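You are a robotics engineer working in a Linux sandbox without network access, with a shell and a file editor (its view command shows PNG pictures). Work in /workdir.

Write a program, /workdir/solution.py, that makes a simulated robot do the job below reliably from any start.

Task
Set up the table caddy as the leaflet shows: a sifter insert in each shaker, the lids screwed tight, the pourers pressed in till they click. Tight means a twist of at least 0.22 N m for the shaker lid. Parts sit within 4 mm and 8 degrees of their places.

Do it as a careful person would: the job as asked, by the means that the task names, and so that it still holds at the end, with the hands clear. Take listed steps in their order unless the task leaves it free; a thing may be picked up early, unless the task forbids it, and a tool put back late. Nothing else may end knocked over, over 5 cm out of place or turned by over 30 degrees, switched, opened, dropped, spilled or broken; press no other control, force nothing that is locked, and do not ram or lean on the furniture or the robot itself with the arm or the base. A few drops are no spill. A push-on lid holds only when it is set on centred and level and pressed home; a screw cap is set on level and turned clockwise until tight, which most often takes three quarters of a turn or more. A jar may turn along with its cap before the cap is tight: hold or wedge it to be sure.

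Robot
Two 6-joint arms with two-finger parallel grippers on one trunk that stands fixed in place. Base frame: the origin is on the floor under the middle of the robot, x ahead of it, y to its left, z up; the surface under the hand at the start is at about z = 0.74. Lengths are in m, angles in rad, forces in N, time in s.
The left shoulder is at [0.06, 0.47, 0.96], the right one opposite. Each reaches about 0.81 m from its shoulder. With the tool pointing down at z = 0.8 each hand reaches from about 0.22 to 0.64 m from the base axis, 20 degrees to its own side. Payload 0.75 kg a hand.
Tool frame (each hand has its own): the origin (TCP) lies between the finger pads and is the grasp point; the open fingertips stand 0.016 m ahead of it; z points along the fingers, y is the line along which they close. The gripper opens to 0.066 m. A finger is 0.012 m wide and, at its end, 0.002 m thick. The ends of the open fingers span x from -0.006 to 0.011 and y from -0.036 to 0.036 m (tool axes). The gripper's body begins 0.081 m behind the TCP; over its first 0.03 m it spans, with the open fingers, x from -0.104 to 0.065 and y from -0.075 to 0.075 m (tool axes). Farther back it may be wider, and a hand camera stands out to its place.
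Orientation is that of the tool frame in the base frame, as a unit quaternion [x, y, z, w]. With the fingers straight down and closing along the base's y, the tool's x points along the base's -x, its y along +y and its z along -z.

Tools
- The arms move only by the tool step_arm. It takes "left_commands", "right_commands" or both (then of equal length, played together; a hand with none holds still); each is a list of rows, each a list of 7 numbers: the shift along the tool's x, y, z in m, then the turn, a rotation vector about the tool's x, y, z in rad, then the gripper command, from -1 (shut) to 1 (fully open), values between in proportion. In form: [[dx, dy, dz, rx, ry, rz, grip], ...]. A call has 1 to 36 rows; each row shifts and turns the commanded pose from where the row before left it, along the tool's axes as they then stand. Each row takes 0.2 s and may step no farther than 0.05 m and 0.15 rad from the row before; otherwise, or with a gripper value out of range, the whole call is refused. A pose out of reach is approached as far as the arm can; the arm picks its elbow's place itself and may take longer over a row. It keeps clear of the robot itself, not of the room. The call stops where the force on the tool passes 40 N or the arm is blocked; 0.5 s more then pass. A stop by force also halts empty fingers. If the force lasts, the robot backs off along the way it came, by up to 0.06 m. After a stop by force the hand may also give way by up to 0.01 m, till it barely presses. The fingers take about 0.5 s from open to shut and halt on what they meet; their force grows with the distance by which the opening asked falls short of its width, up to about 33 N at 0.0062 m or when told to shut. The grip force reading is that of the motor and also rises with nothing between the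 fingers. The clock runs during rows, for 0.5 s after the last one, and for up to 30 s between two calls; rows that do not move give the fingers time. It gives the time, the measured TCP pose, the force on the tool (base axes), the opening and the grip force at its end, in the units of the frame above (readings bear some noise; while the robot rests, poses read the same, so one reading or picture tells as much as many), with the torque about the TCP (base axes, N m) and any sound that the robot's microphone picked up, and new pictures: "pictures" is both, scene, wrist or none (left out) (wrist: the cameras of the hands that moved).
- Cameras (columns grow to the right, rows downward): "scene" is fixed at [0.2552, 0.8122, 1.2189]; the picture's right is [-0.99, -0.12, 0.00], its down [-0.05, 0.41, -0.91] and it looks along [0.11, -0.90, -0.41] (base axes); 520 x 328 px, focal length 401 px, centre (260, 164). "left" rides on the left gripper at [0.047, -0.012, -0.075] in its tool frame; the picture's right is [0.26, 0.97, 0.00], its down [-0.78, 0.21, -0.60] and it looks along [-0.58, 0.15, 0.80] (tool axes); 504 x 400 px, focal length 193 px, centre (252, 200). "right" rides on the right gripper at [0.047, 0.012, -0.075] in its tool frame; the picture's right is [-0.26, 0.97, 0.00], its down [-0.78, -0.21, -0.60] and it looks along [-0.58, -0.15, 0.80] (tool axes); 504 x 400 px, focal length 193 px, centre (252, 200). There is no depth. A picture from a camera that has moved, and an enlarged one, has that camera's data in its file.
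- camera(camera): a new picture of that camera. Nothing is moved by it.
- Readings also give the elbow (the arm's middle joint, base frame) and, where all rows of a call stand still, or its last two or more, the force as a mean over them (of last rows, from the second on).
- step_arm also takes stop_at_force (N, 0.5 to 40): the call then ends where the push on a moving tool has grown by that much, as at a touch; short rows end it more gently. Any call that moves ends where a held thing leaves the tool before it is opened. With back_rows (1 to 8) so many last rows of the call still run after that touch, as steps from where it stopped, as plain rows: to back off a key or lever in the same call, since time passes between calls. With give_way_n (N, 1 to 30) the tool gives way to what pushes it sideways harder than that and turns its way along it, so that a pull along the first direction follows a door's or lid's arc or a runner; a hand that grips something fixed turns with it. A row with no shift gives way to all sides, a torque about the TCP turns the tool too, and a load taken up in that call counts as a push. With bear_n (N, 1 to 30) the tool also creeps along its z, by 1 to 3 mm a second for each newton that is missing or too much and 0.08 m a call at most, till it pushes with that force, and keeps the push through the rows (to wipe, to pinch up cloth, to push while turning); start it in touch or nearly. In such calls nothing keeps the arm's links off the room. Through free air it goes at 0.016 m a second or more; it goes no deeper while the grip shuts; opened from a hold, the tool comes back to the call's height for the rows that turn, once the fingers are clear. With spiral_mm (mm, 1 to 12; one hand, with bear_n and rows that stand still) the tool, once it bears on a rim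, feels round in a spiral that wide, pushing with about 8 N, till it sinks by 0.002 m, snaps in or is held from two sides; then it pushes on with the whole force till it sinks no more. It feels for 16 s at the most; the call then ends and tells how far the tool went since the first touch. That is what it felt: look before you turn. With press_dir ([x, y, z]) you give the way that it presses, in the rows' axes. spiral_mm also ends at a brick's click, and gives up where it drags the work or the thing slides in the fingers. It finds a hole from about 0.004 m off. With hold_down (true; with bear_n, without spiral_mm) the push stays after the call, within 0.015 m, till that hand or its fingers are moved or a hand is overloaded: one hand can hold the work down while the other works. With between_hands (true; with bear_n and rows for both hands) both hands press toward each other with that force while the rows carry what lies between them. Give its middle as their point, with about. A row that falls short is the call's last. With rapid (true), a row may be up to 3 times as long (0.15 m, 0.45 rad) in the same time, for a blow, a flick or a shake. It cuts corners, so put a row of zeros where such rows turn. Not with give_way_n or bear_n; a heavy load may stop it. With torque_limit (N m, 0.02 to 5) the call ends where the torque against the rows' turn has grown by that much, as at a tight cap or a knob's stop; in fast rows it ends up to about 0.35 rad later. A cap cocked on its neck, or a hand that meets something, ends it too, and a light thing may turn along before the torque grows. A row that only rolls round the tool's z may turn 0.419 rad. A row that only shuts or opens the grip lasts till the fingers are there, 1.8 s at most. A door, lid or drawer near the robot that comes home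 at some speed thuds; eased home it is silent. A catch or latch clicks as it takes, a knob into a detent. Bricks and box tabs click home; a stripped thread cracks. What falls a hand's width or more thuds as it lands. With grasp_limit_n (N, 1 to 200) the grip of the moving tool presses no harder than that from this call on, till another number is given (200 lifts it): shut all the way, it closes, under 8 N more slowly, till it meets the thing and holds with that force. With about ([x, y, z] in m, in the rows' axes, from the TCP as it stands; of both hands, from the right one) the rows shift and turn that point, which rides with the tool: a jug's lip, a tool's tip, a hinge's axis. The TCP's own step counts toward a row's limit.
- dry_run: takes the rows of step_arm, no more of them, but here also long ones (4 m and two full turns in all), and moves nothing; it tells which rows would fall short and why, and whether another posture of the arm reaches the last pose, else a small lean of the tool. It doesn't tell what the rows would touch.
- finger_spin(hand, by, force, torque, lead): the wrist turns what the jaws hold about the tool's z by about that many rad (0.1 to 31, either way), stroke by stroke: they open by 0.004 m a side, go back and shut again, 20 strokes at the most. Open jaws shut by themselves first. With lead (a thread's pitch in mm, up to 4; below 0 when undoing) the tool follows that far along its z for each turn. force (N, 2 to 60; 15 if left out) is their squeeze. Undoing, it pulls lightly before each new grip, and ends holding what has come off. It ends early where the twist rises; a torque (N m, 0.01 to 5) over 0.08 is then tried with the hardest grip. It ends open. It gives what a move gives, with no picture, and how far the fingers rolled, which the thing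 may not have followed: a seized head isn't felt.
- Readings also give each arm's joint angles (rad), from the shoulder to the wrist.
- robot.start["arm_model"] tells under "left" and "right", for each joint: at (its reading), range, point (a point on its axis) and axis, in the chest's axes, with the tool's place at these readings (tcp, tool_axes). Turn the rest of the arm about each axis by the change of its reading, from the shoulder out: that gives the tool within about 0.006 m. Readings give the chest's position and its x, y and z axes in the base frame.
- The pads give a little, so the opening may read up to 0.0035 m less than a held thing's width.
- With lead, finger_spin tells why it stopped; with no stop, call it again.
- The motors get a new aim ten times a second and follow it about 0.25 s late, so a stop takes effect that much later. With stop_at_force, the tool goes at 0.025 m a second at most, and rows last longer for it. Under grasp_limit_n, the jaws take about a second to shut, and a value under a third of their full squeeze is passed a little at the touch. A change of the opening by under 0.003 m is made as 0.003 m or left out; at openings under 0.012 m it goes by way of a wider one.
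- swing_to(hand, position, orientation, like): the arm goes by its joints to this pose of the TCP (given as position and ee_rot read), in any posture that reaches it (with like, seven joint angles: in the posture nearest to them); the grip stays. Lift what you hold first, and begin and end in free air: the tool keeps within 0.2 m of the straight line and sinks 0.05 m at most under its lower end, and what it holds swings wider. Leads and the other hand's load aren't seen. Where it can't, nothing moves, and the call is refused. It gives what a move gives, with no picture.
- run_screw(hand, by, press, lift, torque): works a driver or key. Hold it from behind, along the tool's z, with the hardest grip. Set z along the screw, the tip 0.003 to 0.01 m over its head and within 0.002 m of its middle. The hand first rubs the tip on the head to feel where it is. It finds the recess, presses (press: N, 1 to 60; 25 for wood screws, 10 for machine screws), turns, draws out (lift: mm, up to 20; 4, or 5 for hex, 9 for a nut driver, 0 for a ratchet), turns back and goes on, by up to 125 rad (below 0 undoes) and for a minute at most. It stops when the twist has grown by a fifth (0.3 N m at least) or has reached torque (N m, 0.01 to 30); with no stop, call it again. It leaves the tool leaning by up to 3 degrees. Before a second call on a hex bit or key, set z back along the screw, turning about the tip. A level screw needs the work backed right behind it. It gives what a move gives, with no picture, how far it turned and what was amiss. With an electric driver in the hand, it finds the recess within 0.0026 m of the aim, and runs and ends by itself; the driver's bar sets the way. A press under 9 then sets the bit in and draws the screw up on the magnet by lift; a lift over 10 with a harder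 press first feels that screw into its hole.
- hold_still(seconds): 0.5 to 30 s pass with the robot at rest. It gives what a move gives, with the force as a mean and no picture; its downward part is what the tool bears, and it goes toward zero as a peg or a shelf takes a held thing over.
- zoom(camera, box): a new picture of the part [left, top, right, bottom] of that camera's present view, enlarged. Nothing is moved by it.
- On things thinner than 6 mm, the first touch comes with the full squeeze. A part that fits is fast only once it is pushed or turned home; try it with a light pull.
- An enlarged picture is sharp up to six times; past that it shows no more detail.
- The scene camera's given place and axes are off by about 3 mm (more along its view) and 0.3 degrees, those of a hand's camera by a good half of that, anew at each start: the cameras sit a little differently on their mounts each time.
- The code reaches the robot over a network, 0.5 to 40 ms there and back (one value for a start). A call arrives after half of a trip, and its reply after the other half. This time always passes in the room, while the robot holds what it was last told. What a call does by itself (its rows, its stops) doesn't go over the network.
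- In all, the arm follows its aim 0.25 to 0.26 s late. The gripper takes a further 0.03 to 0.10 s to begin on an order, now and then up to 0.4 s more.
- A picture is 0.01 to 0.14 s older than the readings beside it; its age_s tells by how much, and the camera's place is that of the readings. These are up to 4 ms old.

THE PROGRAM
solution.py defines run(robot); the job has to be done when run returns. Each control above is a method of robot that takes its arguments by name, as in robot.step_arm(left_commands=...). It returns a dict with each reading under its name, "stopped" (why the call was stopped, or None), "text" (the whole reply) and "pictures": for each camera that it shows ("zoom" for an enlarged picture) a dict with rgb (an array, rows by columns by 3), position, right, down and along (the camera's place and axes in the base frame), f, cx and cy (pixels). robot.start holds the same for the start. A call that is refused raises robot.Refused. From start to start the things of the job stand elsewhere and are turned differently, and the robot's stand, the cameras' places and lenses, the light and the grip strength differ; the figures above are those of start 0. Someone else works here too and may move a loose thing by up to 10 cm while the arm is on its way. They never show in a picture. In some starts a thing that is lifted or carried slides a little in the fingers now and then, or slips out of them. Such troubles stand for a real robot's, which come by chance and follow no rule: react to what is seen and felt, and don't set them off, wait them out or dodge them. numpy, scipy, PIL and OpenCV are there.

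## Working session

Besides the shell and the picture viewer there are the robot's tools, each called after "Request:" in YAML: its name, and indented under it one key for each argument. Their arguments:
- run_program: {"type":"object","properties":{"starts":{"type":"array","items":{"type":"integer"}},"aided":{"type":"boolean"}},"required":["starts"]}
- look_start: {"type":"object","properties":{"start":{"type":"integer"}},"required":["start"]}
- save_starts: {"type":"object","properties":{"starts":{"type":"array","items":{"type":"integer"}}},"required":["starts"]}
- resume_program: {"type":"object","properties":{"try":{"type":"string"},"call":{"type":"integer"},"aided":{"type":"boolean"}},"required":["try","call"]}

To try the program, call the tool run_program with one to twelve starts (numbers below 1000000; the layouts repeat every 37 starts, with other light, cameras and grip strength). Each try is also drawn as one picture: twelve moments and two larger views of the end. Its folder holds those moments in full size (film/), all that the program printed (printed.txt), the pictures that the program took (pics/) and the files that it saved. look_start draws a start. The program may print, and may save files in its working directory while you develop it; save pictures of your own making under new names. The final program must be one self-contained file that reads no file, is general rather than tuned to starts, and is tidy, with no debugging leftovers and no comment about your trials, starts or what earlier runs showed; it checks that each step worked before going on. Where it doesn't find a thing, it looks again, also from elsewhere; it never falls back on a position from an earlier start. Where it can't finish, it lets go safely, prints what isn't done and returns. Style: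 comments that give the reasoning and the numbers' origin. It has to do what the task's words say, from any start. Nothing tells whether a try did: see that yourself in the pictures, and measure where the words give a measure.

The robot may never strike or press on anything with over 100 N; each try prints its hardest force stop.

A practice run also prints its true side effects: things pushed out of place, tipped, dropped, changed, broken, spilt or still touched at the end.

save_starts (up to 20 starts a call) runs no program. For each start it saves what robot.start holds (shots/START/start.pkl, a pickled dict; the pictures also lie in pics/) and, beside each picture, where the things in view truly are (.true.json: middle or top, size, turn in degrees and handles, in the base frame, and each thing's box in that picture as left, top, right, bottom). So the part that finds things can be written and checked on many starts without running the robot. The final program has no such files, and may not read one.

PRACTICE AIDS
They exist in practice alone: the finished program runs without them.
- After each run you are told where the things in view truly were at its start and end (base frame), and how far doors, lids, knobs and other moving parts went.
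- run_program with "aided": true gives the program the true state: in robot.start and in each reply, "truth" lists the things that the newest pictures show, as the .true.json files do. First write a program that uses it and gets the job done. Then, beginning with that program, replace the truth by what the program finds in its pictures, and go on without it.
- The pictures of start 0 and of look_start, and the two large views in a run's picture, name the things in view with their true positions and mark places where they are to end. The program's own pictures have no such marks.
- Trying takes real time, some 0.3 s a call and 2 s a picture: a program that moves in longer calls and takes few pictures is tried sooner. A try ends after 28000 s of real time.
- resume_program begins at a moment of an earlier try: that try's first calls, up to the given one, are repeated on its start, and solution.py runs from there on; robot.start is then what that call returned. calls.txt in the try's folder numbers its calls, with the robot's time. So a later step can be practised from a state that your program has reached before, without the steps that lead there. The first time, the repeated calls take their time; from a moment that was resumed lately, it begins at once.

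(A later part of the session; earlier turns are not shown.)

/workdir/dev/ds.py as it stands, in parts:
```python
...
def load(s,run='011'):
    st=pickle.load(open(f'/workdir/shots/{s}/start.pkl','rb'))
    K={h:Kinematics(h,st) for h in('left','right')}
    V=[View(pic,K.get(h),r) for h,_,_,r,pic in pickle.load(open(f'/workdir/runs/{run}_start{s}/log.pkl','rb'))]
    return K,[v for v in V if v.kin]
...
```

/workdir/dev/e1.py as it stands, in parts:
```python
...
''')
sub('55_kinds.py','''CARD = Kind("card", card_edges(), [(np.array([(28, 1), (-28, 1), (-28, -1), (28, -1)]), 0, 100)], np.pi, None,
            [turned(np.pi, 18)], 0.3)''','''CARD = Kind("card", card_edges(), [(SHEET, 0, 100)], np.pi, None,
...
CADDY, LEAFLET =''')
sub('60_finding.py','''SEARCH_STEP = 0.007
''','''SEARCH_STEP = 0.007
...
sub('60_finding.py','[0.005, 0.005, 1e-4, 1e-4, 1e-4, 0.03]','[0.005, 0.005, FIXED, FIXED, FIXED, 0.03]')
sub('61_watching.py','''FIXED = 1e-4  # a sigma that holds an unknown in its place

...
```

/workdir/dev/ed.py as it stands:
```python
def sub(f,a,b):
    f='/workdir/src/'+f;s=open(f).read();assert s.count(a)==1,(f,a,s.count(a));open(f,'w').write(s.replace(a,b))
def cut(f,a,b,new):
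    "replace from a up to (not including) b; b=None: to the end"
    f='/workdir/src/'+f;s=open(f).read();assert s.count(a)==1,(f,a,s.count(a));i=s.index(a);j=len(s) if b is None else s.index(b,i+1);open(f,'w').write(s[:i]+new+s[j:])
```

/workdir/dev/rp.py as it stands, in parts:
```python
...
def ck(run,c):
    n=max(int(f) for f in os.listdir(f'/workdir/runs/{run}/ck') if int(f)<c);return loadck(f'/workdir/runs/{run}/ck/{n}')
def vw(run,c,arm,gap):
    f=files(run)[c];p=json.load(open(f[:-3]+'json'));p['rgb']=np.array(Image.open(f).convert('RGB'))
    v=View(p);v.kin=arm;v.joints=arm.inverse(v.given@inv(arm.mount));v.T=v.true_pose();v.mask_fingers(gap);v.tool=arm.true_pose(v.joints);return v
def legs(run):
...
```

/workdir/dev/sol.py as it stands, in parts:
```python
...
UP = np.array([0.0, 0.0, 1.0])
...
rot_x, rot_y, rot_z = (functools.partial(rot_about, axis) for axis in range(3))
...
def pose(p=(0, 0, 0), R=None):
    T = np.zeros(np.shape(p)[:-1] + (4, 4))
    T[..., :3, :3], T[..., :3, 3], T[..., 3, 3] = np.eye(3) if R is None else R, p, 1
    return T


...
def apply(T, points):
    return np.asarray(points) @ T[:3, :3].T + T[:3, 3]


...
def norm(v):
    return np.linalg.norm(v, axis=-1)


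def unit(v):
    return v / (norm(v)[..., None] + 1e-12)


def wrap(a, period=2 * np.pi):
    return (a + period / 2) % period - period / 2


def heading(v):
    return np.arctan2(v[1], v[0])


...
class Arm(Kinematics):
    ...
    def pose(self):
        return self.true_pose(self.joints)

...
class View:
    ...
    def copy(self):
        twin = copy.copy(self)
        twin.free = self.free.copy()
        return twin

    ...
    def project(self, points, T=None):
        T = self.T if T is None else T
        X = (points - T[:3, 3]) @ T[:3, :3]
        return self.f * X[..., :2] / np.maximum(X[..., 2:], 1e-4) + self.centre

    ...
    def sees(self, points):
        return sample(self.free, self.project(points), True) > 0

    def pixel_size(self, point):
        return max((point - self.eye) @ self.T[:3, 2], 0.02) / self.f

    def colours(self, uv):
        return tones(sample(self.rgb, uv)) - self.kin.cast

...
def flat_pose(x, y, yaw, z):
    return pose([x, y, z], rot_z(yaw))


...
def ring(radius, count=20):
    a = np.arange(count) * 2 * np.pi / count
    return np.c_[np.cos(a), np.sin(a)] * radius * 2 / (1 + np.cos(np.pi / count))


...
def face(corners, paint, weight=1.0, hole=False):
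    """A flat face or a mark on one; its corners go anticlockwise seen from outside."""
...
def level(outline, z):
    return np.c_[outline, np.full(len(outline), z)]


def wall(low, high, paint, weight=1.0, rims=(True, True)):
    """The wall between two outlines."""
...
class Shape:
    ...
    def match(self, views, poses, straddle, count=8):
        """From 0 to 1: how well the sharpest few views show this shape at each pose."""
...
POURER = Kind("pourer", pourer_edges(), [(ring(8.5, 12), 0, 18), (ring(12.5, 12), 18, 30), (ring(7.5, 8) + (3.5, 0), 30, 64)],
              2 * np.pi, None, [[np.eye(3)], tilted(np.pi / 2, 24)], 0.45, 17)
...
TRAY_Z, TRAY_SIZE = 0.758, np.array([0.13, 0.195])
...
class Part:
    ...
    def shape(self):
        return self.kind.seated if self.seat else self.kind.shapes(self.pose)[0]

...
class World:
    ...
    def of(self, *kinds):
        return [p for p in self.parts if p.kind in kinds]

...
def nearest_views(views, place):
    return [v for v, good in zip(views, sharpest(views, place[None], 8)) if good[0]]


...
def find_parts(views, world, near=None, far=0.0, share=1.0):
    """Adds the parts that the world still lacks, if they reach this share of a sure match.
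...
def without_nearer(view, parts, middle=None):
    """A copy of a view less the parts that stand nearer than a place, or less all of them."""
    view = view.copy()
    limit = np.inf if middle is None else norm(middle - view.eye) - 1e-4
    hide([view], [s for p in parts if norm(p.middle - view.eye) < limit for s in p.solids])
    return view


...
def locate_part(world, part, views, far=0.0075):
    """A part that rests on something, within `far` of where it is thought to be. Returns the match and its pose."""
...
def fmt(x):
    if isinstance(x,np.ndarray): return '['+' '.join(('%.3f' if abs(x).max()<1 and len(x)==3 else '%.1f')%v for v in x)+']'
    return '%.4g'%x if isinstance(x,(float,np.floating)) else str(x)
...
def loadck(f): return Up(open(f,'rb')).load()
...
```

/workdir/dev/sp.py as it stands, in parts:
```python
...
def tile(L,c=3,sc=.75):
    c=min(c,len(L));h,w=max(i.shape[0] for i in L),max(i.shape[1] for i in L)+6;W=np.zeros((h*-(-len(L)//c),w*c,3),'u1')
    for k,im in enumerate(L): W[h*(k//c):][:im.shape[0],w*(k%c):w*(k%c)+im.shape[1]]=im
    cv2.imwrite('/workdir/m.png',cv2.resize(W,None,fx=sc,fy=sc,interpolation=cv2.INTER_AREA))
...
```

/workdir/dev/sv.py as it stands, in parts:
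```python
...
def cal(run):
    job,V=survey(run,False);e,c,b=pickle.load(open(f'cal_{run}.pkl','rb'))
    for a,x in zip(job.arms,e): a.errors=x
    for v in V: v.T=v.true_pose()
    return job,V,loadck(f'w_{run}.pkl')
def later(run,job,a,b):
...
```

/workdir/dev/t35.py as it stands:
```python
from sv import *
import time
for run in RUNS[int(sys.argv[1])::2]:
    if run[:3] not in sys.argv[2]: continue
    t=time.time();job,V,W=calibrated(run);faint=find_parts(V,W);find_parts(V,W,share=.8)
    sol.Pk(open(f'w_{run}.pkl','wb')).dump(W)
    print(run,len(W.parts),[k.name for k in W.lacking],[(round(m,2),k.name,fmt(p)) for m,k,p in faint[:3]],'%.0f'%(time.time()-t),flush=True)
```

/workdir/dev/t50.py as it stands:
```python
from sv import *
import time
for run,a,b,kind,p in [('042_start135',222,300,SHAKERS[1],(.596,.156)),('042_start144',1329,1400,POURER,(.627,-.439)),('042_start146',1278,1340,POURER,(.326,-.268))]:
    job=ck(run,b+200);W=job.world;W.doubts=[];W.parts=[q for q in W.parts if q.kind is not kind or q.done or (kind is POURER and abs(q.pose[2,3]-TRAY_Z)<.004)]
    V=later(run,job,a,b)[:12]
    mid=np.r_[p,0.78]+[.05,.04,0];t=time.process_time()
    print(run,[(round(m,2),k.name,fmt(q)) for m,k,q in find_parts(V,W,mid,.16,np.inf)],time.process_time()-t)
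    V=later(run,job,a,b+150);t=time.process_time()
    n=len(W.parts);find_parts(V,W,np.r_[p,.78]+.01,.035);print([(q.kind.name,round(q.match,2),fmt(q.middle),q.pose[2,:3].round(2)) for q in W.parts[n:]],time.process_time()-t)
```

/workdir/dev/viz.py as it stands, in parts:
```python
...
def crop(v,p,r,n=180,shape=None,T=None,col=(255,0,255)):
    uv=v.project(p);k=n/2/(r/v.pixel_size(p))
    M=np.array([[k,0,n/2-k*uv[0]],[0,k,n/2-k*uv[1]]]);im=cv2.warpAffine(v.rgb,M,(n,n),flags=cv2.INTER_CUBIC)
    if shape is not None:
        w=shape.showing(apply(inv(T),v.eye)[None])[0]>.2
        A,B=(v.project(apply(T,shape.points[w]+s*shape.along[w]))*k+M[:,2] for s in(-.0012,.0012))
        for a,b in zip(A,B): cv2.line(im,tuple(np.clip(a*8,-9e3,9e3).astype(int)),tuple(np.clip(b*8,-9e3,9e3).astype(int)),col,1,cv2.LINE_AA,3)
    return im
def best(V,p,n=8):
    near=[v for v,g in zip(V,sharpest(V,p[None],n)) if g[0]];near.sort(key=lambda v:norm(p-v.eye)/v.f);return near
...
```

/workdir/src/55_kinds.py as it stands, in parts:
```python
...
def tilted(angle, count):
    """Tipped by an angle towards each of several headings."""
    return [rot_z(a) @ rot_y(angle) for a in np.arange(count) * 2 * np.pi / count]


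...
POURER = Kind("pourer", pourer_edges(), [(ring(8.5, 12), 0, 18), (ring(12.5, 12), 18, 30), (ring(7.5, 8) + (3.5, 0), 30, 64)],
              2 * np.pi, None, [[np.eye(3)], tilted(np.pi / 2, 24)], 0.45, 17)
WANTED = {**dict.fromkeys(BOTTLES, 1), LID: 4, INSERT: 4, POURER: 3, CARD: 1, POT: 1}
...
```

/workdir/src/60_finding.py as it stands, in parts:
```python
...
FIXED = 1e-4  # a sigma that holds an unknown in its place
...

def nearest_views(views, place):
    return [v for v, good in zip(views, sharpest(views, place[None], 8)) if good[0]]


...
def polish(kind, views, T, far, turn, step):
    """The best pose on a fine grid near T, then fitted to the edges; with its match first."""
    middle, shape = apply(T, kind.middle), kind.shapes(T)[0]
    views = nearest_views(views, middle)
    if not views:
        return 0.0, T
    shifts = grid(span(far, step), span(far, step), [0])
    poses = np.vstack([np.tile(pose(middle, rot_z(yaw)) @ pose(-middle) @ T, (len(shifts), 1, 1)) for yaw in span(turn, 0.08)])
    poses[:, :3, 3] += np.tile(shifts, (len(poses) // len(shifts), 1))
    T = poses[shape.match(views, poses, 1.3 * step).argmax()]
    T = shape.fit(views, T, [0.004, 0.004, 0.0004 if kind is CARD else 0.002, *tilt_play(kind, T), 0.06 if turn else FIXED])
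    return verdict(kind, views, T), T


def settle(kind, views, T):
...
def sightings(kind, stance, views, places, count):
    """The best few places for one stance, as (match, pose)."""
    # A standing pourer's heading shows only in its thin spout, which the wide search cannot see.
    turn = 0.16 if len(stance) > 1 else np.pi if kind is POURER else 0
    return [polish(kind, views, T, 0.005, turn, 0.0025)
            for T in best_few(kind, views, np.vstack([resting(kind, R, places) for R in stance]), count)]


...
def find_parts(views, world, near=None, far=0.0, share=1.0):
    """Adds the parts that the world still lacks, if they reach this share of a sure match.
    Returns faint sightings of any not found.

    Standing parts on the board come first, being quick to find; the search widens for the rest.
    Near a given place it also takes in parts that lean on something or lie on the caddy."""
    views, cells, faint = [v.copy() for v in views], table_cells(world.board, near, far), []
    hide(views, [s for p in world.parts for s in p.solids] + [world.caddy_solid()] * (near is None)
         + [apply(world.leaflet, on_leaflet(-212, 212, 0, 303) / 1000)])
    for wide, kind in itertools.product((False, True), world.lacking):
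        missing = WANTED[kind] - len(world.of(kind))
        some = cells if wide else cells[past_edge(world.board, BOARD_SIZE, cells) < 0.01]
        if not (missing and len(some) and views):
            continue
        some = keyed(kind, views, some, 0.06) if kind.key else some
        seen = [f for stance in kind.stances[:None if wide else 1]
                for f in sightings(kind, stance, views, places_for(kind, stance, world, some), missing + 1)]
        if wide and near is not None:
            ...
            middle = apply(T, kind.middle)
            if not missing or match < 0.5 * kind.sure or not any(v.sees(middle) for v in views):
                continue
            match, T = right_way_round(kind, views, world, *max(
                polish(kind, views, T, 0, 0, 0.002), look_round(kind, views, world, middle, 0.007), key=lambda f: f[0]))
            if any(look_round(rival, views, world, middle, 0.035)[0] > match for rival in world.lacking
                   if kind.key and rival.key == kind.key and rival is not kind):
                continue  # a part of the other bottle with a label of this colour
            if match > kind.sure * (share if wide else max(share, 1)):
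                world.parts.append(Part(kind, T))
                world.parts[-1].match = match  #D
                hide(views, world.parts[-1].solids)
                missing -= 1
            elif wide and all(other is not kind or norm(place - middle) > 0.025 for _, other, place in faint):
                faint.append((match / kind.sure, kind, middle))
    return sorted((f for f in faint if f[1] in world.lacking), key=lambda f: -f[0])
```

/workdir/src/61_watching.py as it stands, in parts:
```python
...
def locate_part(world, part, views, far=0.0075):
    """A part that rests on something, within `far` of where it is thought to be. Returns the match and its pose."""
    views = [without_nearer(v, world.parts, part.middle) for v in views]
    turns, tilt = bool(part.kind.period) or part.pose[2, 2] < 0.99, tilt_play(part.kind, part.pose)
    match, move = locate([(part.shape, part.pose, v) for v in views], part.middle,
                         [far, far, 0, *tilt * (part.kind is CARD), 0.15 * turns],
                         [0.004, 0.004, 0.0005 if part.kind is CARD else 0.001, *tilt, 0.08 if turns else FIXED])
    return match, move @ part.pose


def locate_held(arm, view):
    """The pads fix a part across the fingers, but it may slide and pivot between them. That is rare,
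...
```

```bash
cd /workdir/dev && export OMP_NUM_THREADS=1 OPENBLAS_NUM_THREADS=1 && cat > t51.py <<'EOF'
from sv import *
import collections
D=collections.defaultdict(list);Y=[]
for f in sorted(glob.glob('w_0*.pkl')):
    W=loadck(f);O=loadck('wold/'+f)
    for p in W.parts:
        D[p.kind.name,bool(p.pose[2,2]>.99)].append(p.match)
        d=min([norm(q.middle-p.middle) for q in O.of(p.kind)],default=1)
        if d>.004: print(f,p.kind.name,fmt(p.middle),round(d,3),round(p.match,2),p.pose[2,2].round(2))
    Y.append([np.degrees(wrap(heading(p.pose[:,0])+np.pi/2)) for p in W.of(POURER)])
for k in sorted(D): a=np.sort(D[k]);print(k,len(a),a[:4].round(2),np.median(a).round(2),KN[k[0]].sure)
Y=np.array(Y);print(np.round(Y[:12]).tolist(),Y.mean(),Y.std())
L=[]
run,a,b,kind,p=('042_start144',1329,1400,POURER,(.627,-.439))
job=ck(run,b+200);W=job.world;W.doubts=[];W.parts=[q for q in W.parts if q.kind is not kind or q.done or (kind is POURER and abs(q.pose[2,3]-TRAY_Z)<.004)]
V=later(run,job,a,b+150);find_parts(V,W,np.r_[p,.78]+.01,.035);T=W.parts[-1].pose;q=W.parts[-1].middle
for v in best(V,q,8)[:8]: L.append(crop(v,q,.055,220,kind.shape,T)[...,::-1])
tile(L,4,1)
EOF
python3 t51.py
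```

```text
w_042_start135.pkl olive oil [0.449 -0.566 0.765] 1 0.58 0.0
w_042_start138.pkl oregano [0.607 0.122 0.794] 0.738 0.49 1.0
w_042_start138.pkl olive oil [0.494 -0.599 0.769] 1 0.62 0.0
('card', True) 36 [0.62 0.62 0.64 0.65] 0.7 0.3
('cheese', False) 6 [0.62 0.69 0.72 0.75] 0.74 0.4
('cheese', True) 30 [0.43 0.53 0.58 0.58] 0.66 0.4
('chilli flakes', True) 36 [0.48 0.49 0.51 0.53] 0.6 0.4
('chilli oil', False) 9 [0.44 0.62 0.62 0.66] 0.66 0.4
('chilli oil', True) 27 [0.55 0.59 0.62 0.62] 0.67 0.4
('insert', False) 11 [0.67 0.67 0.71 0.74] 0.76 0.55
('insert', True) 133 [0.8  0.92 0.94 0.94] 1.06 0.55
('lid', False) 27 [0.69 0.71 0.72 0.73] 0.75 0.65
('lid', True) 117 [0.76 0.76 0.76 0.77] 0.83 0.65
('olive oil', False) 6 [0.48 0.58 0.62 0.65] 0.64 0.4
('olive oil', True) 30 [0.48 0.51 0.51 0.52] 0.62 0.4
('oregano', True) 36 [0.49 0.52 0.55 0.55] 0.63 0.4
('pourer', True) 108 [0.62 0.62 0.63 0.64] 0.7 0.45
('salt', False) 4 [0.5  0.63 0.64 0.68] 0.64 0.4
('salt', True) 32 [0.43 0.43 0.47 0.47] 0.51 0.4
('toothpicks', False) 6 [0.48 0.5  0.53 0.61] 0.57 0.45
('toothpicks', True) 30 [0.47 0.52 0.59 0.6 ] 0.64 0.45
('vinegar', False) 7 [0.48 0.49 0.52 0.53] 0.53 0.4
('vinegar', True) 29 [0.44 0.48 0.52 0.53] 0.62 0.4
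[[-3.0, -2.0, -2.0], [-1.0, 7.0, -1.0], [1.0, -1.0, -1.0], [-135.0, -40.0, 3.0], [-0.0, -2.0, -3.0], [0.0, -30.0, -4.0], [-0.0, 1.0, -3.0], [2.0, -46.0, -42.0], [-4.0, -42.0, -16.0], [-5.0, -5.0, -33.0], [-1.0, -7.0, -3.0], [-4.0, -2.0, -1.0]] -10.71936441253213 32.98099610391927
```

View /workdir/m.png

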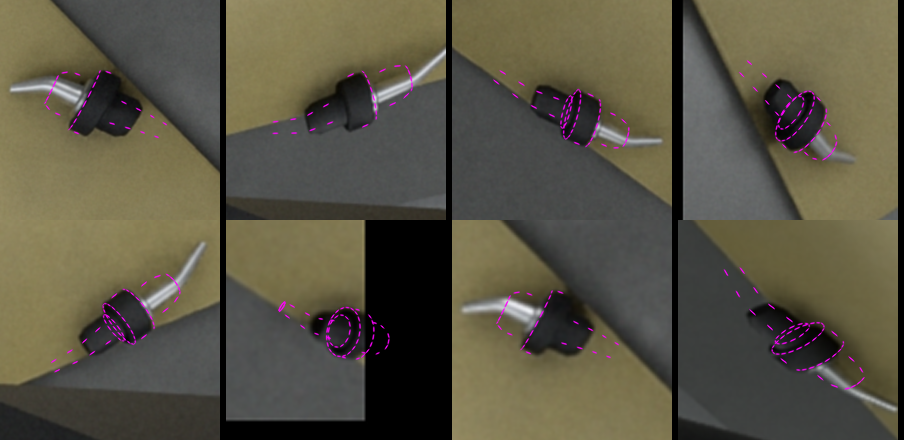

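```bash
cd /workdir/dev && export OMP_NUM_THREADS=1 OPENBLAS_NUM_THREADS=1 && cat > t52.py <<'EOF'
from sv import *
L=[]
for f in sorted(glob.glob('w_0*.pkl'))[:12]:
    W=loadck(f);O=loadck('wold/'+f)
    y=lambda W:[int(np.degrees(wrap(heading(p.pose[:,0])+np.pi/2))) for p in sorted(W.of(POURER),key=lambda p:p.pose[1,3])]
    print(f,y(W),y(O))
job,V,W=cal('039_start114')
for p in W.of(POURER):
    for v in best(V,p.middle,8)[:6]: L.append(crop(v,p.middle+UP*.01,.03,200,p.shape,p.pose)[...,::-1])
    T=[p.pose@pose(R=rot_z(a)) for a in np.arange(24)*np.pi/12];print((100*p.shape.match(nearest_views(V,p.middle),np.array(T),.002)).round())
tile(L,6,1)
EOF
python3 t52.py
```

```text
w_039_start111.pkl [-2, -2, -2] [-2, -4, -4]
w_039_start112.pkl [-1, -1, 6] [-1, 5, 7]
w_039_start113.pkl [0, 0, 1] [1, 9, 1]
w_039_start114.pkl [3, -40, -134] [2, -39, -134]
w_039_start115.pkl [0, -2, -3] [-1, 3, -8]
w_039_start116.pkl [0, -3, -29] [-1, -2, -121]
w_039_start117.pkl [0, -3, 0] [-1, 0, 1]
w_039_start118.pkl [-46, 1, -42] [6, -1, 0]
w_039_start119.pkl [-3, -41, -15] [-1, -7, -18]
w_039_start120.pkl [-4, -32, -4] [0, -3, -4]
w_039_start121.pkl [0, -2, -6] [0, -1, -8]
w_039_start122.pkl [-1, -3, -1] [-5, -1, 2]
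[63. 63. 63. 63. 63. 64. 64. 63. 64. 64. 64. 63. 62. 61. 59. 59. 58. 59. 58. 59. 60. 61. 60. 63.]
[62. 60. 62. 62. 60. 61. 61. 59. 60. 59. 57. 58. 59. 56. 59. 60. 58. 59. 60. 58. 60. 61. 61. 61.]
[62. 64. 62. 62. 61. 61. 59. 61. 60. 59. 60. 59. 61. 63. 61. 60. 60. 61. 59. 62. 63. 63. 62. 63.]
```

View /workdir/m.png

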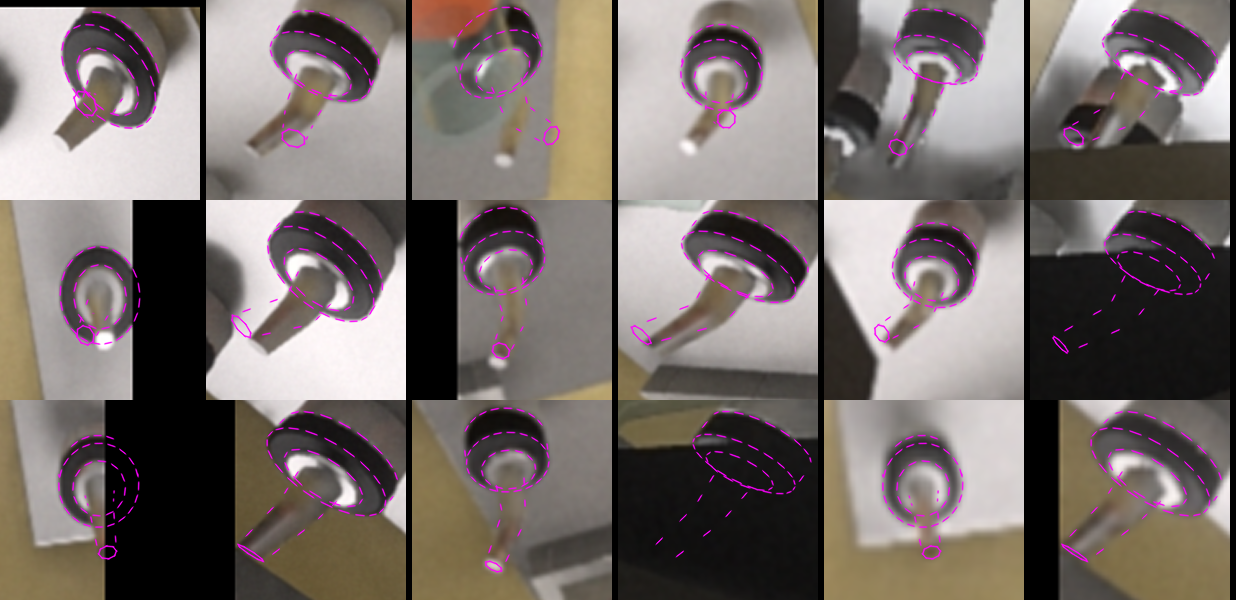

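```bash
cd /workdir/dev && export OMP_NUM_THREADS=1 OPENBLAS_NUM_THREADS=1 && cat > t53.py <<'EOF'
from sv import *
if not os.path.exists('pv.pkl'):
    D=[]
    for f in sorted(glob.glob('w_0*.pkl')):
        run=f[2:-4];job,V,W=cal(run)
        for p in W.of(POURER):
            vs=[without_nearer(v,W.parts,p.middle) for v in nearest_views(V,p.middle)];out=[]
            for v in vs:
                uv=v.project(p.middle);r=int(.06/v.pixel_size(p.middle));x0,y0=np.clip(uv-r,0,None).astype(int);w=copy.copy(v)
                w.rgb=v.rgb[y0:y0+2*r,x0:x0+2*r].copy();w.free=v.free[y0:y0+2*r,x0:x0+2*r].copy();w.centre=v.centre-[x0,y0];w.small=None
                k=type('K',(),{})();w.cast=v.kin.cast;w.kin=None;out.append(w)
            D.append((run,p.pose,heading(W.tray[:,0]),heading(W.board[:,0]),out))
    pickle.dump(D,open('pv.pkl','wb'))
D=pickle.load(open('pv.pkl','rb'))
for d in D:
    for w in d[-1]: w.kin=w
def spout(tipw,tippaint,wallw,n=8):
    knee,tip=(level(ring(r,n),0)@rot_y(b).T+at for r,b,at in [(3.5,.25,(0,0,47.7)),(2.5,.5,(8.2,0,63.7))])
    return Shape(wall(knee,tip,'mirror',wallw,(False,False))+face(tip,tippaint,tipw))
A=np.arange(120)*np.pi/60
if __name__=='__main__':
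  for tw,tp,ww,st in [(1,'mirror',.5,.002),(1,'steel',.5,.002),(1,'steel',.5,.001),(1,'steel',1,.001),(1,'steel',.01,.001),(.01,'steel',1,.001),(1,'steel',1,.0015)]:
    S=spout(tw,tp,ww);E=[];M=[]
    for run,T,ty,by,vs in D:
        sc=S.match(vs,pose(np.tile(T[:3,3],(120,1)),rot_z(A+by-np.pi/2)),st);sc=(sc*2+np.roll(sc,1)+np.roll(sc,-1))/4
        e=np.degrees(wrap(A[sc.argmax()]));E.append(e);M.append(sc[abs(wrap(A))<.2].max()/sc[abs(wrap(A))>.6].max())
    E=np.array(E);print(tw,tp,ww,st,'out',(abs(E)>15).sum(),'med %.1f sd %.1f'%(np.median(E),E[abs(E)<15].std()),np.sort(M)[:5].round(2))
EOF
python3 t53.py
```

```text
1 mirror 0.5 0.002 out 6 med -4.5 sd 5.8 [0.99 0.99 1.   1.01 1.02]
1 steel 0.5 0.002 out 7 med -3.0 sd 5.6 [0.79 0.97 1.02 1.02 1.06]
1 steel 0.5 0.001 out 2 med -1.5 sd 4.1 [0.85 1.03 1.04 1.08 1.1 ]
1 steel 1 0.001 out 1 med 0.0 sd 4.4 [0.95 1.09 1.09 1.14 1.15]
1 steel 0.01 0.001 out 23 med -3.0 sd 3.0 [0.31 0.47 0.48 0.5  0.52]
0.01 steel 1 0.001 out 6 med -3.0 sd 5.7 [0.86 0.92 0.94 0.94 0.97]
1 steel 1 0.0015 out 1 med -3.0 sd 5.3 [0.9  1.06 1.06 1.07 1.09]
```

```bash
cd /workdir/dev && export OMP_NUM_THREADS=1 OPENBLAS_NUM_THREADS=1 && cat > t54.py <<'EOF'
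from t53 import *
def ridge(views,T,A,mode,tipw,cap,lo=.45):
    t=np.linspace(lo,.9,4);C=np.c_[8.2*t,0*t,47.7+16*t]/1000;r=(3.5-t)/1000
    P=np.einsum('aij,nj->ani',rot_z(A),np.vstack([C,[.0082,0,.0637]]))@T[:3,:3].T+T[:3,3];tot=0;cnt=0
    for v in views:
        uv=v.project(P);px=v.pixel_size(P[0,0]);d=unit(uv[:,-1]-uv[:,0]);n=d[:,::-1]*[1,-1]
        def col(k,e): return v.colours(uv[:,:-1]+n[:,None]*((k*r/px+e)[None,:,None]))
        e=max(1.2,.0007/px)
        L,R=(norm(col(s,s*e)-col(s,-s*e)) for s in(1,-1))
        L,R=np.minimum(L,cap)/cap,np.minimum(R,cap)/cap
        s=(np.minimum(L,R) if mode==0 else np.sqrt(L*R)).mean(1)
        ringp=uv[:,-1,None]+ring(1,8)*(.0026/px+e)
        tip=np.clip((v.colours(uv[:,-1])[:,2,None]-v.colours(ringp)[...,2])/cap,0,1).mean(1)
        ok=v.sees(P).all(1);tot=tot+ok*(s+tipw*tip);cnt=cnt+ok
    return tot/(cnt+.5)
if __name__=='__main__':
  for mode,tw,cap in [(0,0,.3),(1,0,.3),(0,.5,.3),(0,1,.3),(1,1,.3),(0,1,.6),(1,1,.6),(1,2,.6),(1,.5,.6)]:
    E=[];M=[]
    for run,T,ty,by,vs in D:
        sc=ridge(vs,flat_pose(*T[:2,3],by-np.pi/2,T[2,3]),A,mode,tw,cap);sc=(sc*2+np.roll(sc,1)+np.roll(sc,-1))/4
        e=np.degrees(wrap(A[sc.argmax()]));E.append(e);M.append(sc[abs(wrap(A))<.2].max()/sc[abs(wrap(A))>.6].max())
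    E=np.array(E);print(mode,tw,cap,'out',(abs(E)>15).sum(),'med %.1f sd %.1f'%(np.median(E),E[abs(E)<15].std()),np.sort(M)[:5].round(2),np.median(M).round(2))
EOF
python3 t54.py
```

```text
0 0 0.3 out 2 med 0.0 sd 4.1 [0.83 0.92 1.19 1.21 1.21] 1.71
1 0 0.3 out 1 med 0.0 sd 3.9 [0.99 1.03 1.11 1.15 1.15] 1.55
0 0.5 0.3 out 0 med 0.0 sd 3.9 [1.06 1.07 1.13 1.21 1.26] 1.84
0 1 0.3 out 2 med 0.0 sd 3.4 [0.93 0.99 1.04 1.09 1.12] 1.73
1 1 0.3 out 1 med 0.0 sd 3.5 [0.98 1.02 1.08 1.1  1.1 ] 1.63
0 1 0.6 out 8 med 0.0 sd 3.1 [0.82 0.86 0.89 0.93 0.94] 1.71
1 1 0.6 out 5 med 0.0 sd 3.0 [0.86 0.89 0.91 0.94 0.99] 1.64
1 2 0.6 out 15 med 0.0 sd 3.3 [0.68 0.72 0.75 0.75 0.8 ] 1.6
1 0.5 0.6 out 1 med 0.0 sd 3.3 [0.98 1.02 1.02 1.03 1.12] 1.73
```

```bash
cd /workdir/dev && export OMP_NUM_THREADS=1 OPENBLAS_NUM_THREADS=1 && cat > t55.py <<'EOF'
from t54 import *
R=[]
for run,T,ty,by,vs in D:
    T0=flat_pose(*T[:2,3],by-np.pi/2,T[2,3]);sc=ridge(vs,T0,A,0,.5,.3);sc=(sc*2+np.roll(sc,1)+np.roll(sc,-1))/4
    R.append((sc[abs(wrap(A))<.2].max()/sc[abs(wrap(A))>.6].max(),np.degrees(wrap(A[sc.argmax()])),run,T0,vs,np.degrees(wrap(ty-by,np.pi))))
L=[]
for m,e,run,T,vs,ty in sorted(R,key=lambda r:r[0])[:2]+sorted(R,key=lambda r:-abs(r[1]))[:3]:
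    print(run,m,e,ty,fmt(T[:3,3]));p=apply(T,UP*.042)
    for v in (vs+vs)[:8]: L.append(crop(v,p,.03,150,POURER.seated,T)[...,::-1])
tile(L,8,1)
EOF
python3 t55.py
```

```text
040_start134 1.0559870442174522 -3.000000000000017 1.78806233847258 [0.426 -0.366 0.758]
039_start113 1.0652046676359632 11.999999999999991 1.9623529071727472 [0.389 -0.368 0.758]
039_start113 1.0652046676359632 11.999999999999991 1.9623529071727472 [0.389 -0.368 0.758]
039_start122 1.4585137588388777 -9.000000000000052 2.198183929653062 [0.379 -0.348 0.758]
039_start122 2.22545809897143 -9.000000000000052 2.198183929653062 [0.379 -0.278 0.758]
```

View /workdir/m.png

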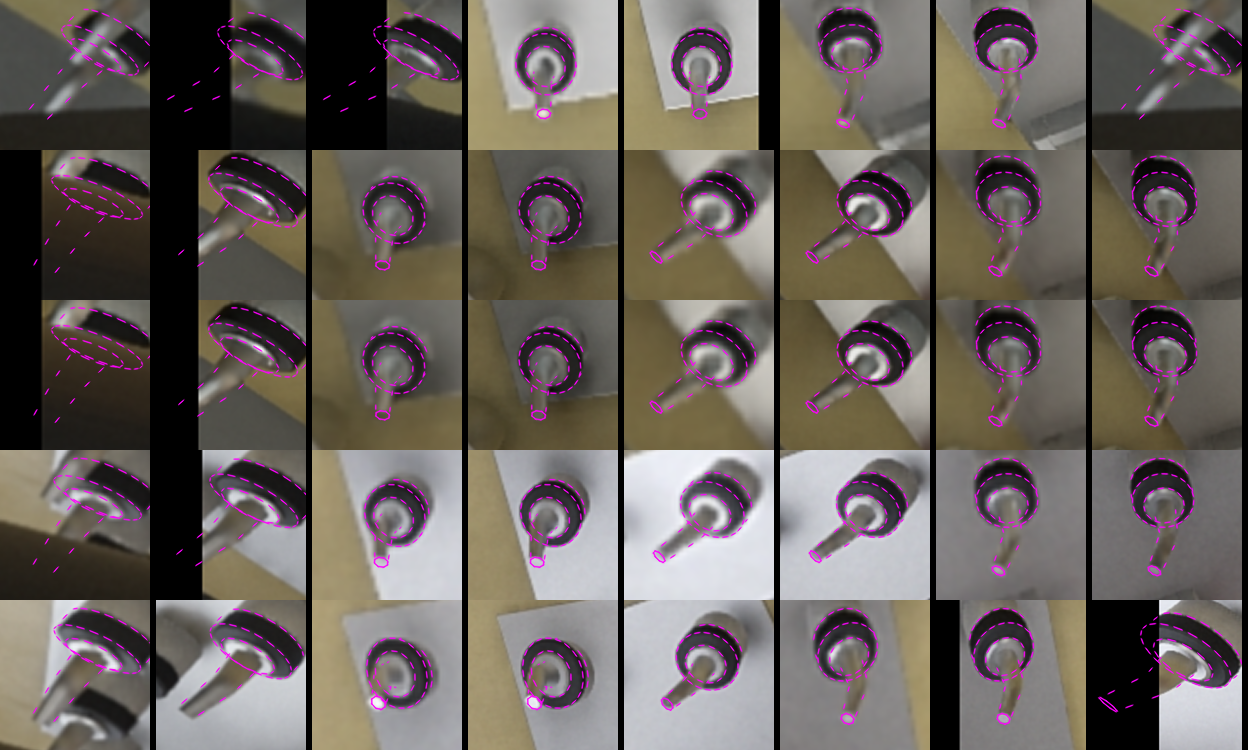

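```bash
cd /workdir/dev && cat hd.py; grep -A22 "LEG pourer" ../runs/042_start136/log.txt | head -48 | cut -c1-150
```

```text
from rp import *
import glob
class Fake:
    def __init__(s,v,kind,hold,gap,w): s.pose,s.hold,s.load,s.gap,s.width=v.tool,hold,Part(kind,np.eye(4)),gap,w
def helds(pat,first=True,kinds=None):
    for d in sorted(sum((glob.glob('/workdir/runs/'+p+'_*') for p in pat.split(',')),[])):
        run=os.path.basename(d);job=ck(run,300 if '037' in run or '039' in run else 200)
        for leg in legs(run):
            if kinds and leg['kind'].name not in kinds: continue
            ev=[e for e in leg['ev'] if e[1]=='held' and 'wide' not in e[2]]
            for c,_,l in ev[:1 if first else 3]:
                arm=[a for a in job.arms if a.name==leg['arm']][0];gap=float(l.split()[-1])
                if gap<.0004: continue
                yaw=np.pi/4 if abs(leg['w']-.0566)<1e-3 else 0
                yield dict(run=run,c=c,kind=leg['kind'],v=vw(run,c,arm,gap),hold=grasp(leg['z'],yaw,leg['lean']),gap=gap,w=leg['w'],leg=leg,log=l,arm=arm,neck=leg['kind'].period==np.pi/2 and leg['w']<.04)
def show(h,shape,hold,n=230,r=None):
    T=h['v'].tool@inv(hold);im=crop(h['v'],apply(T,h['kind'].middle),r or h['kind'].radius+.008,n,shape,T)[...,::-1].copy()
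    cv2.putText(im,'%s:%d'%(h['run'].split('t')[-1],h['c']),(2,12),0,.4,(0,255,0),1);return im
if __name__=='__main__':
    L=[show(h,h['kind'].shape,h['hold'],190) for h in helds(sys.argv[1],True,sys.argv[2:])];print(len(L));tile(L[:42],7,.9)
1083 1400 LEG pourer right 1.54 0.0242 0.024 0.3 [0.376 -0.230 0.790] chilli oil [0.481 -0.054 0.866]
1083 1400 way 1 [1.0]
1086 1408 confirm pourer 0.7415 [-0.7 -1.4 1.5 -0.0 0.0 0.5]
1089 1410 confirm pourer 0.7601 [-0.0 -0.7 0.6 -0.0 0.0 1.1]
1091 1412 at [0.2 -1.1 -0.9 0.2 0.0 -0.0]
1093 1414 grip 0.0155 0.0242 [0.0 0.2 -0.7 0.2 0.2 0.1]
1094 1416 way 2 [1.0, 1.0]
1098 1421 held 0.5016 [0.1 0.7 -0.5 0.1 -0.2 -0.3] 0.0232
1100 1422 caddy 0.6013 [0.4 -0.5 0.6 0.4 -0.3 0.1]
1102 1425  dip [0.6 0.4 2.0 -0.1 0.0 0.2] -1.779
1104 1428  up [-2.3 -0.3 -6.9]
1105 1428  in [1.0 -0.0 -11.3] [0.0, 0.5, 3.3]
1106 1429  in [0.6 -0.0 -13.3] [1.7, 0.7, 4.4]
1107 1430  press 4 [1.9 0.5 3.5 0.2 -0.3 -0.4] None
1108 1431 !! step_arm None snap
1108 1431  press 10 [1.4 -0.3 2.5 0.3 -0.3 -0.2] snap
1109 1431  press 16 [1.1 -0.2 2.3 0.2 -0.2 -0.1] None
1115 1436 caddy 0.5435 [0.2 -0.1 1.2 -0.0 0.2 0.2]
1117 1437 SEATED pourer chilli oil 0.6381 [-1.7 -0.1 3.2 -0.7 0.8 1.9]
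1117 1437 ck cpu 47
1117 1437 LEG pourer right 1.54 0.0242 0.024 0.3 [0.376 -0.300 0.791] vinegar [0.412 -0.053 0.866]
1117 1437 way 1 [1.0]
1120 1442 confirm pourer 0.6919 [-0.7 -1.1 0.9 -0.0 0.0 2.3]
1123 1445 confirm pourer 0.7076 [0.2 -0.5 0.6 -0.0 0.0 2.2]
1125 1447 at [-0.3 0.0 -0.9 0.2 -0.2 0.0]
1127 1449 grip 0.0155 0.0242 [-0.7 0.5 0.3 0.2 -0.0 0.0]
1128 1451 way 2 [1.0, 1.0]
1132 1456 held 0.5389 [0.9 0.2 3.0 -0.4 0.3 -1.1] 0.0232
1134 1457 caddy 0.5961 [-0.4 -0.1 1.4 -0.1 -0.2 -0.1]
1136 1459  dip [0.8 1.2 -1.1 -0.2 -0.4 0.6] -2.621
1138 1462  up [-1.1 0.0 -6.9]
1139 1463  in [0.3 0.8 -12.1] [1.2, 0.4, 4.6]
1140 1464  in [0.5 1.1 -15.1] [-0.3, -0.4, 3.4]
1141 1464  press 4 [1.3 2.9 1.9 0.4 -0.5 -0.3] None
1142 1465 !! step_arm None snap
1142 1465  press 10 [1.0 2.0 1.0 0.1 -0.4 -0.5] snap
1143 1466  press 16 [1.0 1.8 0.9 0.1 -0.4 -0.4] None
1149 1472 caddy 0.5912 [-0.5 0.3 2.2 -0.4 -0.0 -0.2]
1151 1473 SEATED pourer vinegar 0.6253 [-1.3 -1.3 2.4 0.6 0.6 2.0]
1151 1473 ck cpu 48
1151 1473 LEG pourer right 1.739 0.0242 0.024 0.45 [0.375 -0.370 0.791] olive oil [0.551 -0.057 0.866]
1151 1473 way 1 [1.0]
1154 1477 confirm pourer 0.6732 [-0.7 -1.5 1.2 -0.0 0.0 2.4]
1157 1479 confirm pourer 0.6825 [-0.2 -0.6 0.2 -0.0 0.0 -0.1]
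1159 1481 at [0.7 -0.2 0.3 0.1 0.2 -0.0]
1161 1483 grip 0.0157 0.0242 [0.0 0.2 -1.4 0.1 0.1 -0.2]
1162 1485 way 2 [1.0, 0.4]
1166 1494 held 0.3762 [0.4 0.9 0.0 -0.4 -0.1 -0.8] 0.0232
```

```bash
cd /workdir/dev && export OMP_NUM_THREADS=1 OPENBLAS_NUM_THREADS=1 && cat > t56.py <<'EOF'
from hd import *
from t54 import ridge,A
E=[];L=[]
for d in sorted(glob.glob('/workdir/runs/042_*')):
    run=os.path.basename(d);done=set()
    for leg in legs(run):
        if leg['kind'] is not POURER or not .787<leg['p'][2]<.795: continue
        ev=[e for e in leg['ev'] if e[1]=='confirm'][:2];key=round(leg['p'][1]/.035)
        if len(ev)<2 or any(abs(k-leg['p'][1])<.03 for k in done): continue
        done.add(leg['p'][1]);job=ck(run,leg['c']+1);W=job.world;arm=[a for a in job.arms if a.name==leg['arm']][0]
        part=min(W.of(POURER),key=lambda p:norm(p.middle-leg['p']));by=heading(W.board[:,0])-np.pi/2
        vs=[vw(run,e[0],arm,.038) for e in ev];out=[]
        for y0 in(-.12,.12):
            q=copy.copy(part);q.pose=flat_pose(*part.pose[:2,3],by+y0,part.pose[2,3]);W.parts.remove(part)
            m,q.pose=locate_part(W,q,vs[:1]);y1=wrap(heading(q.pose[:,0])-by);m,q.pose=locate_part(W,q,vs,.0025);out+=[y1,wrap(heading(q.pose[:,0])-by)];W.parts.append(part)
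        sc=ridge(vs,flat_pose(*q.pose[:2,3],by,q.pose[2,3]),A,0,.5,.3);sc=(sc*2+np.roll(sc,1)+np.roll(sc,-1))/4
        out+=[wrap(A[sc.argmax()])];E.append(np.degrees(out));print(run[-3:],ev[0][0],leg['lean'].__round__(2),round(m,2),np.degrees(out).round(),(sc[abs(wrap(A))<.2].max()/sc[abs(wrap(A))>.6].max()).round(2))
        L.append(crop(vs[1],apply(q.pose,UP*.042),.03,170,POURER.seated,flat_pose(*q.pose[:2,3],by,q.pose[2,3]))[...,::-1])
print(np.mean(E,0).round(1),np.std(E,0).round(1));tile(L[:28],7,1)
EOF
python3 t56.py
```

```text
135 1411 0.6 0.68 [-2. -1.  0. -1. -3.] 2.12
135 1445 0.6 0.7 [-3. -2. -0. -2.  3.] 1.92
135 1481 0.9 0.62 [-5. -4.  6.  2.  0.] 1.01
136 1086 0.3 0.76 [0. 1. 2. 1. 0.] 4.48
136 1120 0.3 0.73 [0. 2. 4. 2. 3.] 1.93
136 1154 0.45 0.7 [1. 1. 3. 1. 0.] 2.4
137 1007 0.45 0.72 [-0.  1.  2.  1.  0.] 2.23
137 1041 0.6 0.65 [0. 1. 4. 2. 0.] 1.66
137 1090 0.75 0.62 [-2. -1.  4.  4.  6.] 1.07
138 1825 0.6 0.64 [-3. -1.  0. -1. -3.] 1.65
138 1860 0.45 0.73 [-2. -1.  0. -0.  0.] 2.36
138 1894 0.75 0.62 [-1.  0.  1.  0.  0.] 2.15
139 1236 0.3 0.71 [-2. -1.  0. -0.  3.] 3.44
139 1270 0.6 0.62 [-2. -2.  1. -0.  0.] 2.14
139 1305 0.45 0.65 [-3. -1. -0. -1. -6.] 1.72
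140 1006 0.6 0.67 [-1. -1.  1. -0.  3.] 1.95
140 1040 0.3 0.72 [-0.  0.  3.  1.  0.] 3.02
140 1074 0.3 0.75 [0. 1. 3. 1. 3.] 1.58
141 1001 0.45 0.75 [-0.  1.  3.  1.  0.] 3.38
141 1036 0.6 0.66 [-0.  1.  2.  1.  0.] 1.75
141 1083 0.45 0.71 [-2.  1.  1.  1.  3.] 1.83
142 1034 0.3 0.78 [-1. -0.  1.  0.  0.] 8.29
142 1068 0.3 0.8 [-2. -1.  1. -0. -3.] 2.64
142 1103 0.6 0.67 [-1. -0.  1. -0.  0.] 1.65
143 903 0.45 0.68 [-0.  1.  2.  1.  3.] 2.27
143 937 0.6 0.64 [-0.  1.  2.  1.  0.] 2.0
143 984 0.6 0.68 [-0.  1.  2.  1.  0.] 1.92
144 1236 0.6 0.6 [-3.  1.  2.  2. -3.] 1.3
144 1270 0.6 0.67 [-1.  0.  1.  1.  0.] 2.23
144 1306 1.05 0.6 [-2. -0.  1.  0.  0.] 1.28
145 1087 0.45 0.74 [-1.  0.  1.  0.  3.] 2.23
145 1121 0.6 0.62 [-1.  1.  2.  1.  0.] 2.02
146 1186 0.45 0.72 [-3. -2. -0. -2.  0.] 2.18
146 1220 0.6 0.66 [-3. -2. -1. -2.  0.] 1.48
146 1491 0.45 0.68 [-4. -3. -1. -3. -9.] 1.7
[-1.4 -0.3  1.6  0.4  0.1] [1.4 1.3 1.5 1.4 2.7]
```

View /workdir/m.png

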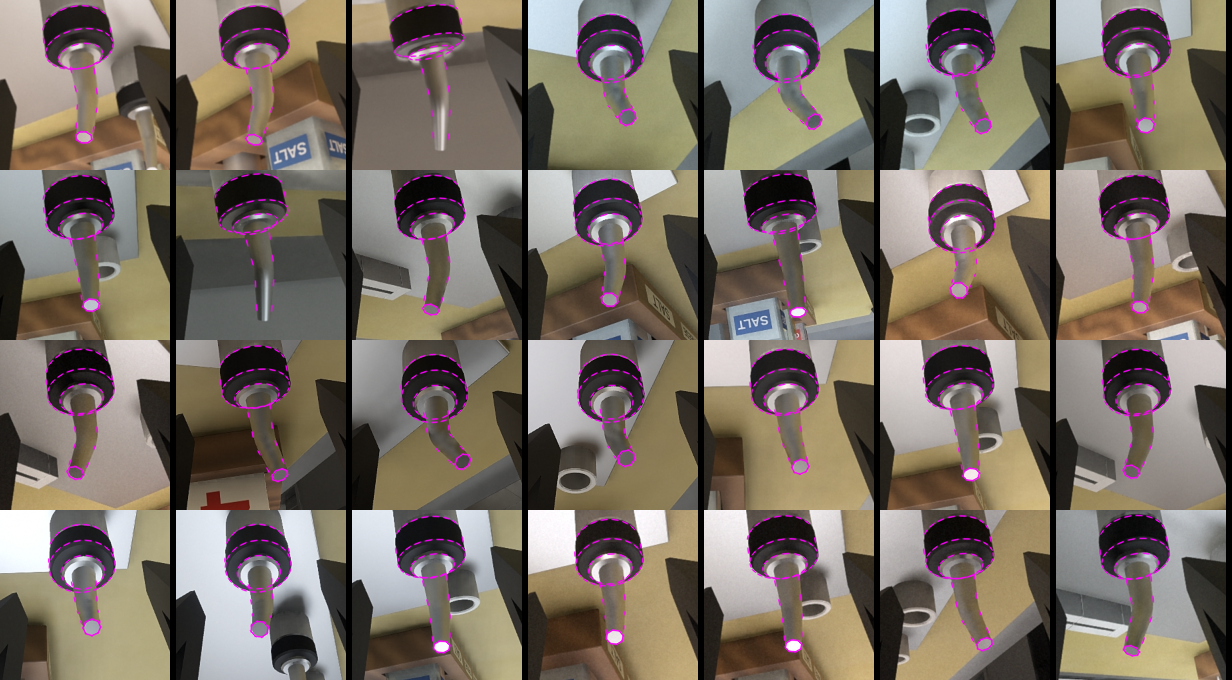

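```bash
cd /workdir/dev && export OMP_NUM_THREADS=1 OPENBLAS_NUM_THREADS=1 && cat > e.py <<'EOF'
from ed import *
sub('60_finding.py','''def nearest_views(''','''def spout_turned(views, T, margin):
    """A standing pourer's heading shows only in the thin end of its spout, which stands out from
    what lies on both sides of it, and in its bright tip. Returns the pose at the heading that shows
    best, if that beats the present one by this factor."""
    turns, along = np.arange(120) * np.pi / 60, np.array([0.45, 0.6, 0.75, 0.9, 1])
    spouts = apply(T, np.c_[0.0082 * along, 0 * along, 0.0477 + 0.016 * along] @ rot_z(-turns))
    total, count = 0, 0.5
    for v in views:
        uv, size = v.project(spouts), v.pixel_size(spouts[0, 0])
        radius, blur = (0.0035 - 0.001 * along[:, None]) / size, max(1.2, 0.0007 / size)
        across = unit(uv[:, -1:] - uv[:, :1])[..., ::-1] * [1, -1]
        steps = [norm(v.colours(uv + side * across * (radius + blur)) - v.colours(uv + side * across * (radius - blur)))
                 for side in (1, -1)]
        tip = v.colours(uv[:, -1:])[..., 2] - v.colours(uv[:, -1:] + ring(radius[-1] + blur, 8))[..., 2]
        seen = v.sees(spouts).all(1)
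        total += seen * (np.minimum(*steps)[:, :-1].clip(0, 0.3).mean(1) + tip.clip(0, 0.3).mean(1) / 2)
        count += seen
    scores = total / count
    scores += (np.roll(scores, 1) + np.roll(scores, -1)) / 2
    return T @ pose(R=rot_z(turns[scores.argmax()])) if scores.max() > margin * scores[abs(wrap(turns)) < 0.1].max() else T


def nearest_views(''')
sub('60_finding.py','''0.06 if turn else FIXED])
    return verdict''','''0.06 if turn else FIXED])
    if kind is POURER and T[2, 2] > 0.99:
        T = spout_turned(views, T, 1)
    return verdict''')
cut('60_finding.py','''    # A standing pourer's heading shows only in its thin spout, which''','''            for T in best_few''','''    return [polish(kind, views, T, 0.005, 0.16 * (len(stance) > 1), 0.0025)
''')
sub('60_finding.py','for wide, kind in itertools.product((False, True), world.lacking):','for wide, kind in itertools.product((False, True)[near is not None:], world.lacking):')
sub('60_finding.py','''            if match > kind.sure * (share if wide else max(share, 1)):''','''            if match > kind.sure * share if wide else match > kind.sure and T[2, 2] > 0.99:''')
sub('61_watching.py','''    return match, move @ part.pose


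def locate_held''','''    T = move @ part.pose
    return match, spout_turned(views, T, 1.5) if part.kind is POURER and T[2, 2] > 0.99 else T


def locate_held''')
sub('55_kinds.py','tilted(np.pi / 2, 24)], 0.45, 17)','tilted(np.pi / 2, 24)], 0.5, 17)')
EOF
python3 e.py && cd .. && python3 build.py && cd dev && python3 t50.py; (python3 t35.py 0 039,040,042 > o1 2>&1 &) ; timeout 500 python3 t35.py 1 039,040,042 > o2 2>&1; sleep 8; cat o1 o2 | sort | grep -v "20 \[\] \[\]"; python3 t51.py | grep -v "^("
```

```text
042_start135 [(np.float64(1.45), 'oregano', '[0.585 0.148 0.798]'), (np.float64(0.75), 'oregano', '[0.587 0.174 0.778]'), (np.float64(0.72), 'oregano', '[0.599 0.149 0.775]')] 5.394767258
[('oregano', np.float64(0.57), '[0.585 0.149 0.797]', array([-0.73,  0.  ,  0.69]))] 2.082845419
042_start144 [(np.float64(0.93), 'pourer', '[0.629 -0.468 0.751]'), (np.float64(0.9), 'pourer', '[0.623 -0.438 0.766]'), (np.float64(0.65), 'pourer', '[0.595 -0.420 0.787]'), (np.float64(0.63), 'pourer', '[0.587 -0.432 0.766]')] 10.059915387
[('pourer', np.float64(0.54), '[0.623 -0.439 0.766]', array([-0.99,  0.12,  0.09]))] 1.2074428499999996
042_start146 [(np.float64(1.33), 'pourer', '[0.384 -0.378 0.766]'), (np.float64(1.32), 'pourer', '[0.380 -0.369 0.791]'), (np.float64(1.16), 'pourer', '[0.331 -0.266 0.768]')] 12.457714545999998
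[('pourer', np.float64(0.59), '[0.331 -0.265 0.767]', array([-0.98, -0.22,  0.01]))] 1.8405803989999967
w_042_start135.pkl olive oil [0.449 -0.566 0.765] 1 0.58 0.0
w_042_start138.pkl oregano [0.607 0.122 0.794] 0.738 0.49 1.0
w_042_start138.pkl olive oil [0.494 -0.599 0.769] 1 0.62 0.0
[[-3.0, 0.0, -0.0], [-0.0, -0.0, 3.0], [3.0, -6.0, 12.0], [-0.0, 3.0, 0.0], [-3.0, 0.0, 3.0], [-3.0, -3.0, 0.0], [0.0, -0.0, -0.0], [0.0, 9.0, -87.0], [-3.0, -3.0, -6.0], [-6.0, -0.0, -3.0], [-3.0, -3.0, -6.0], [-9.0, -6.0, -3.0]] -1.4722338421301047 9.004576139698846
```

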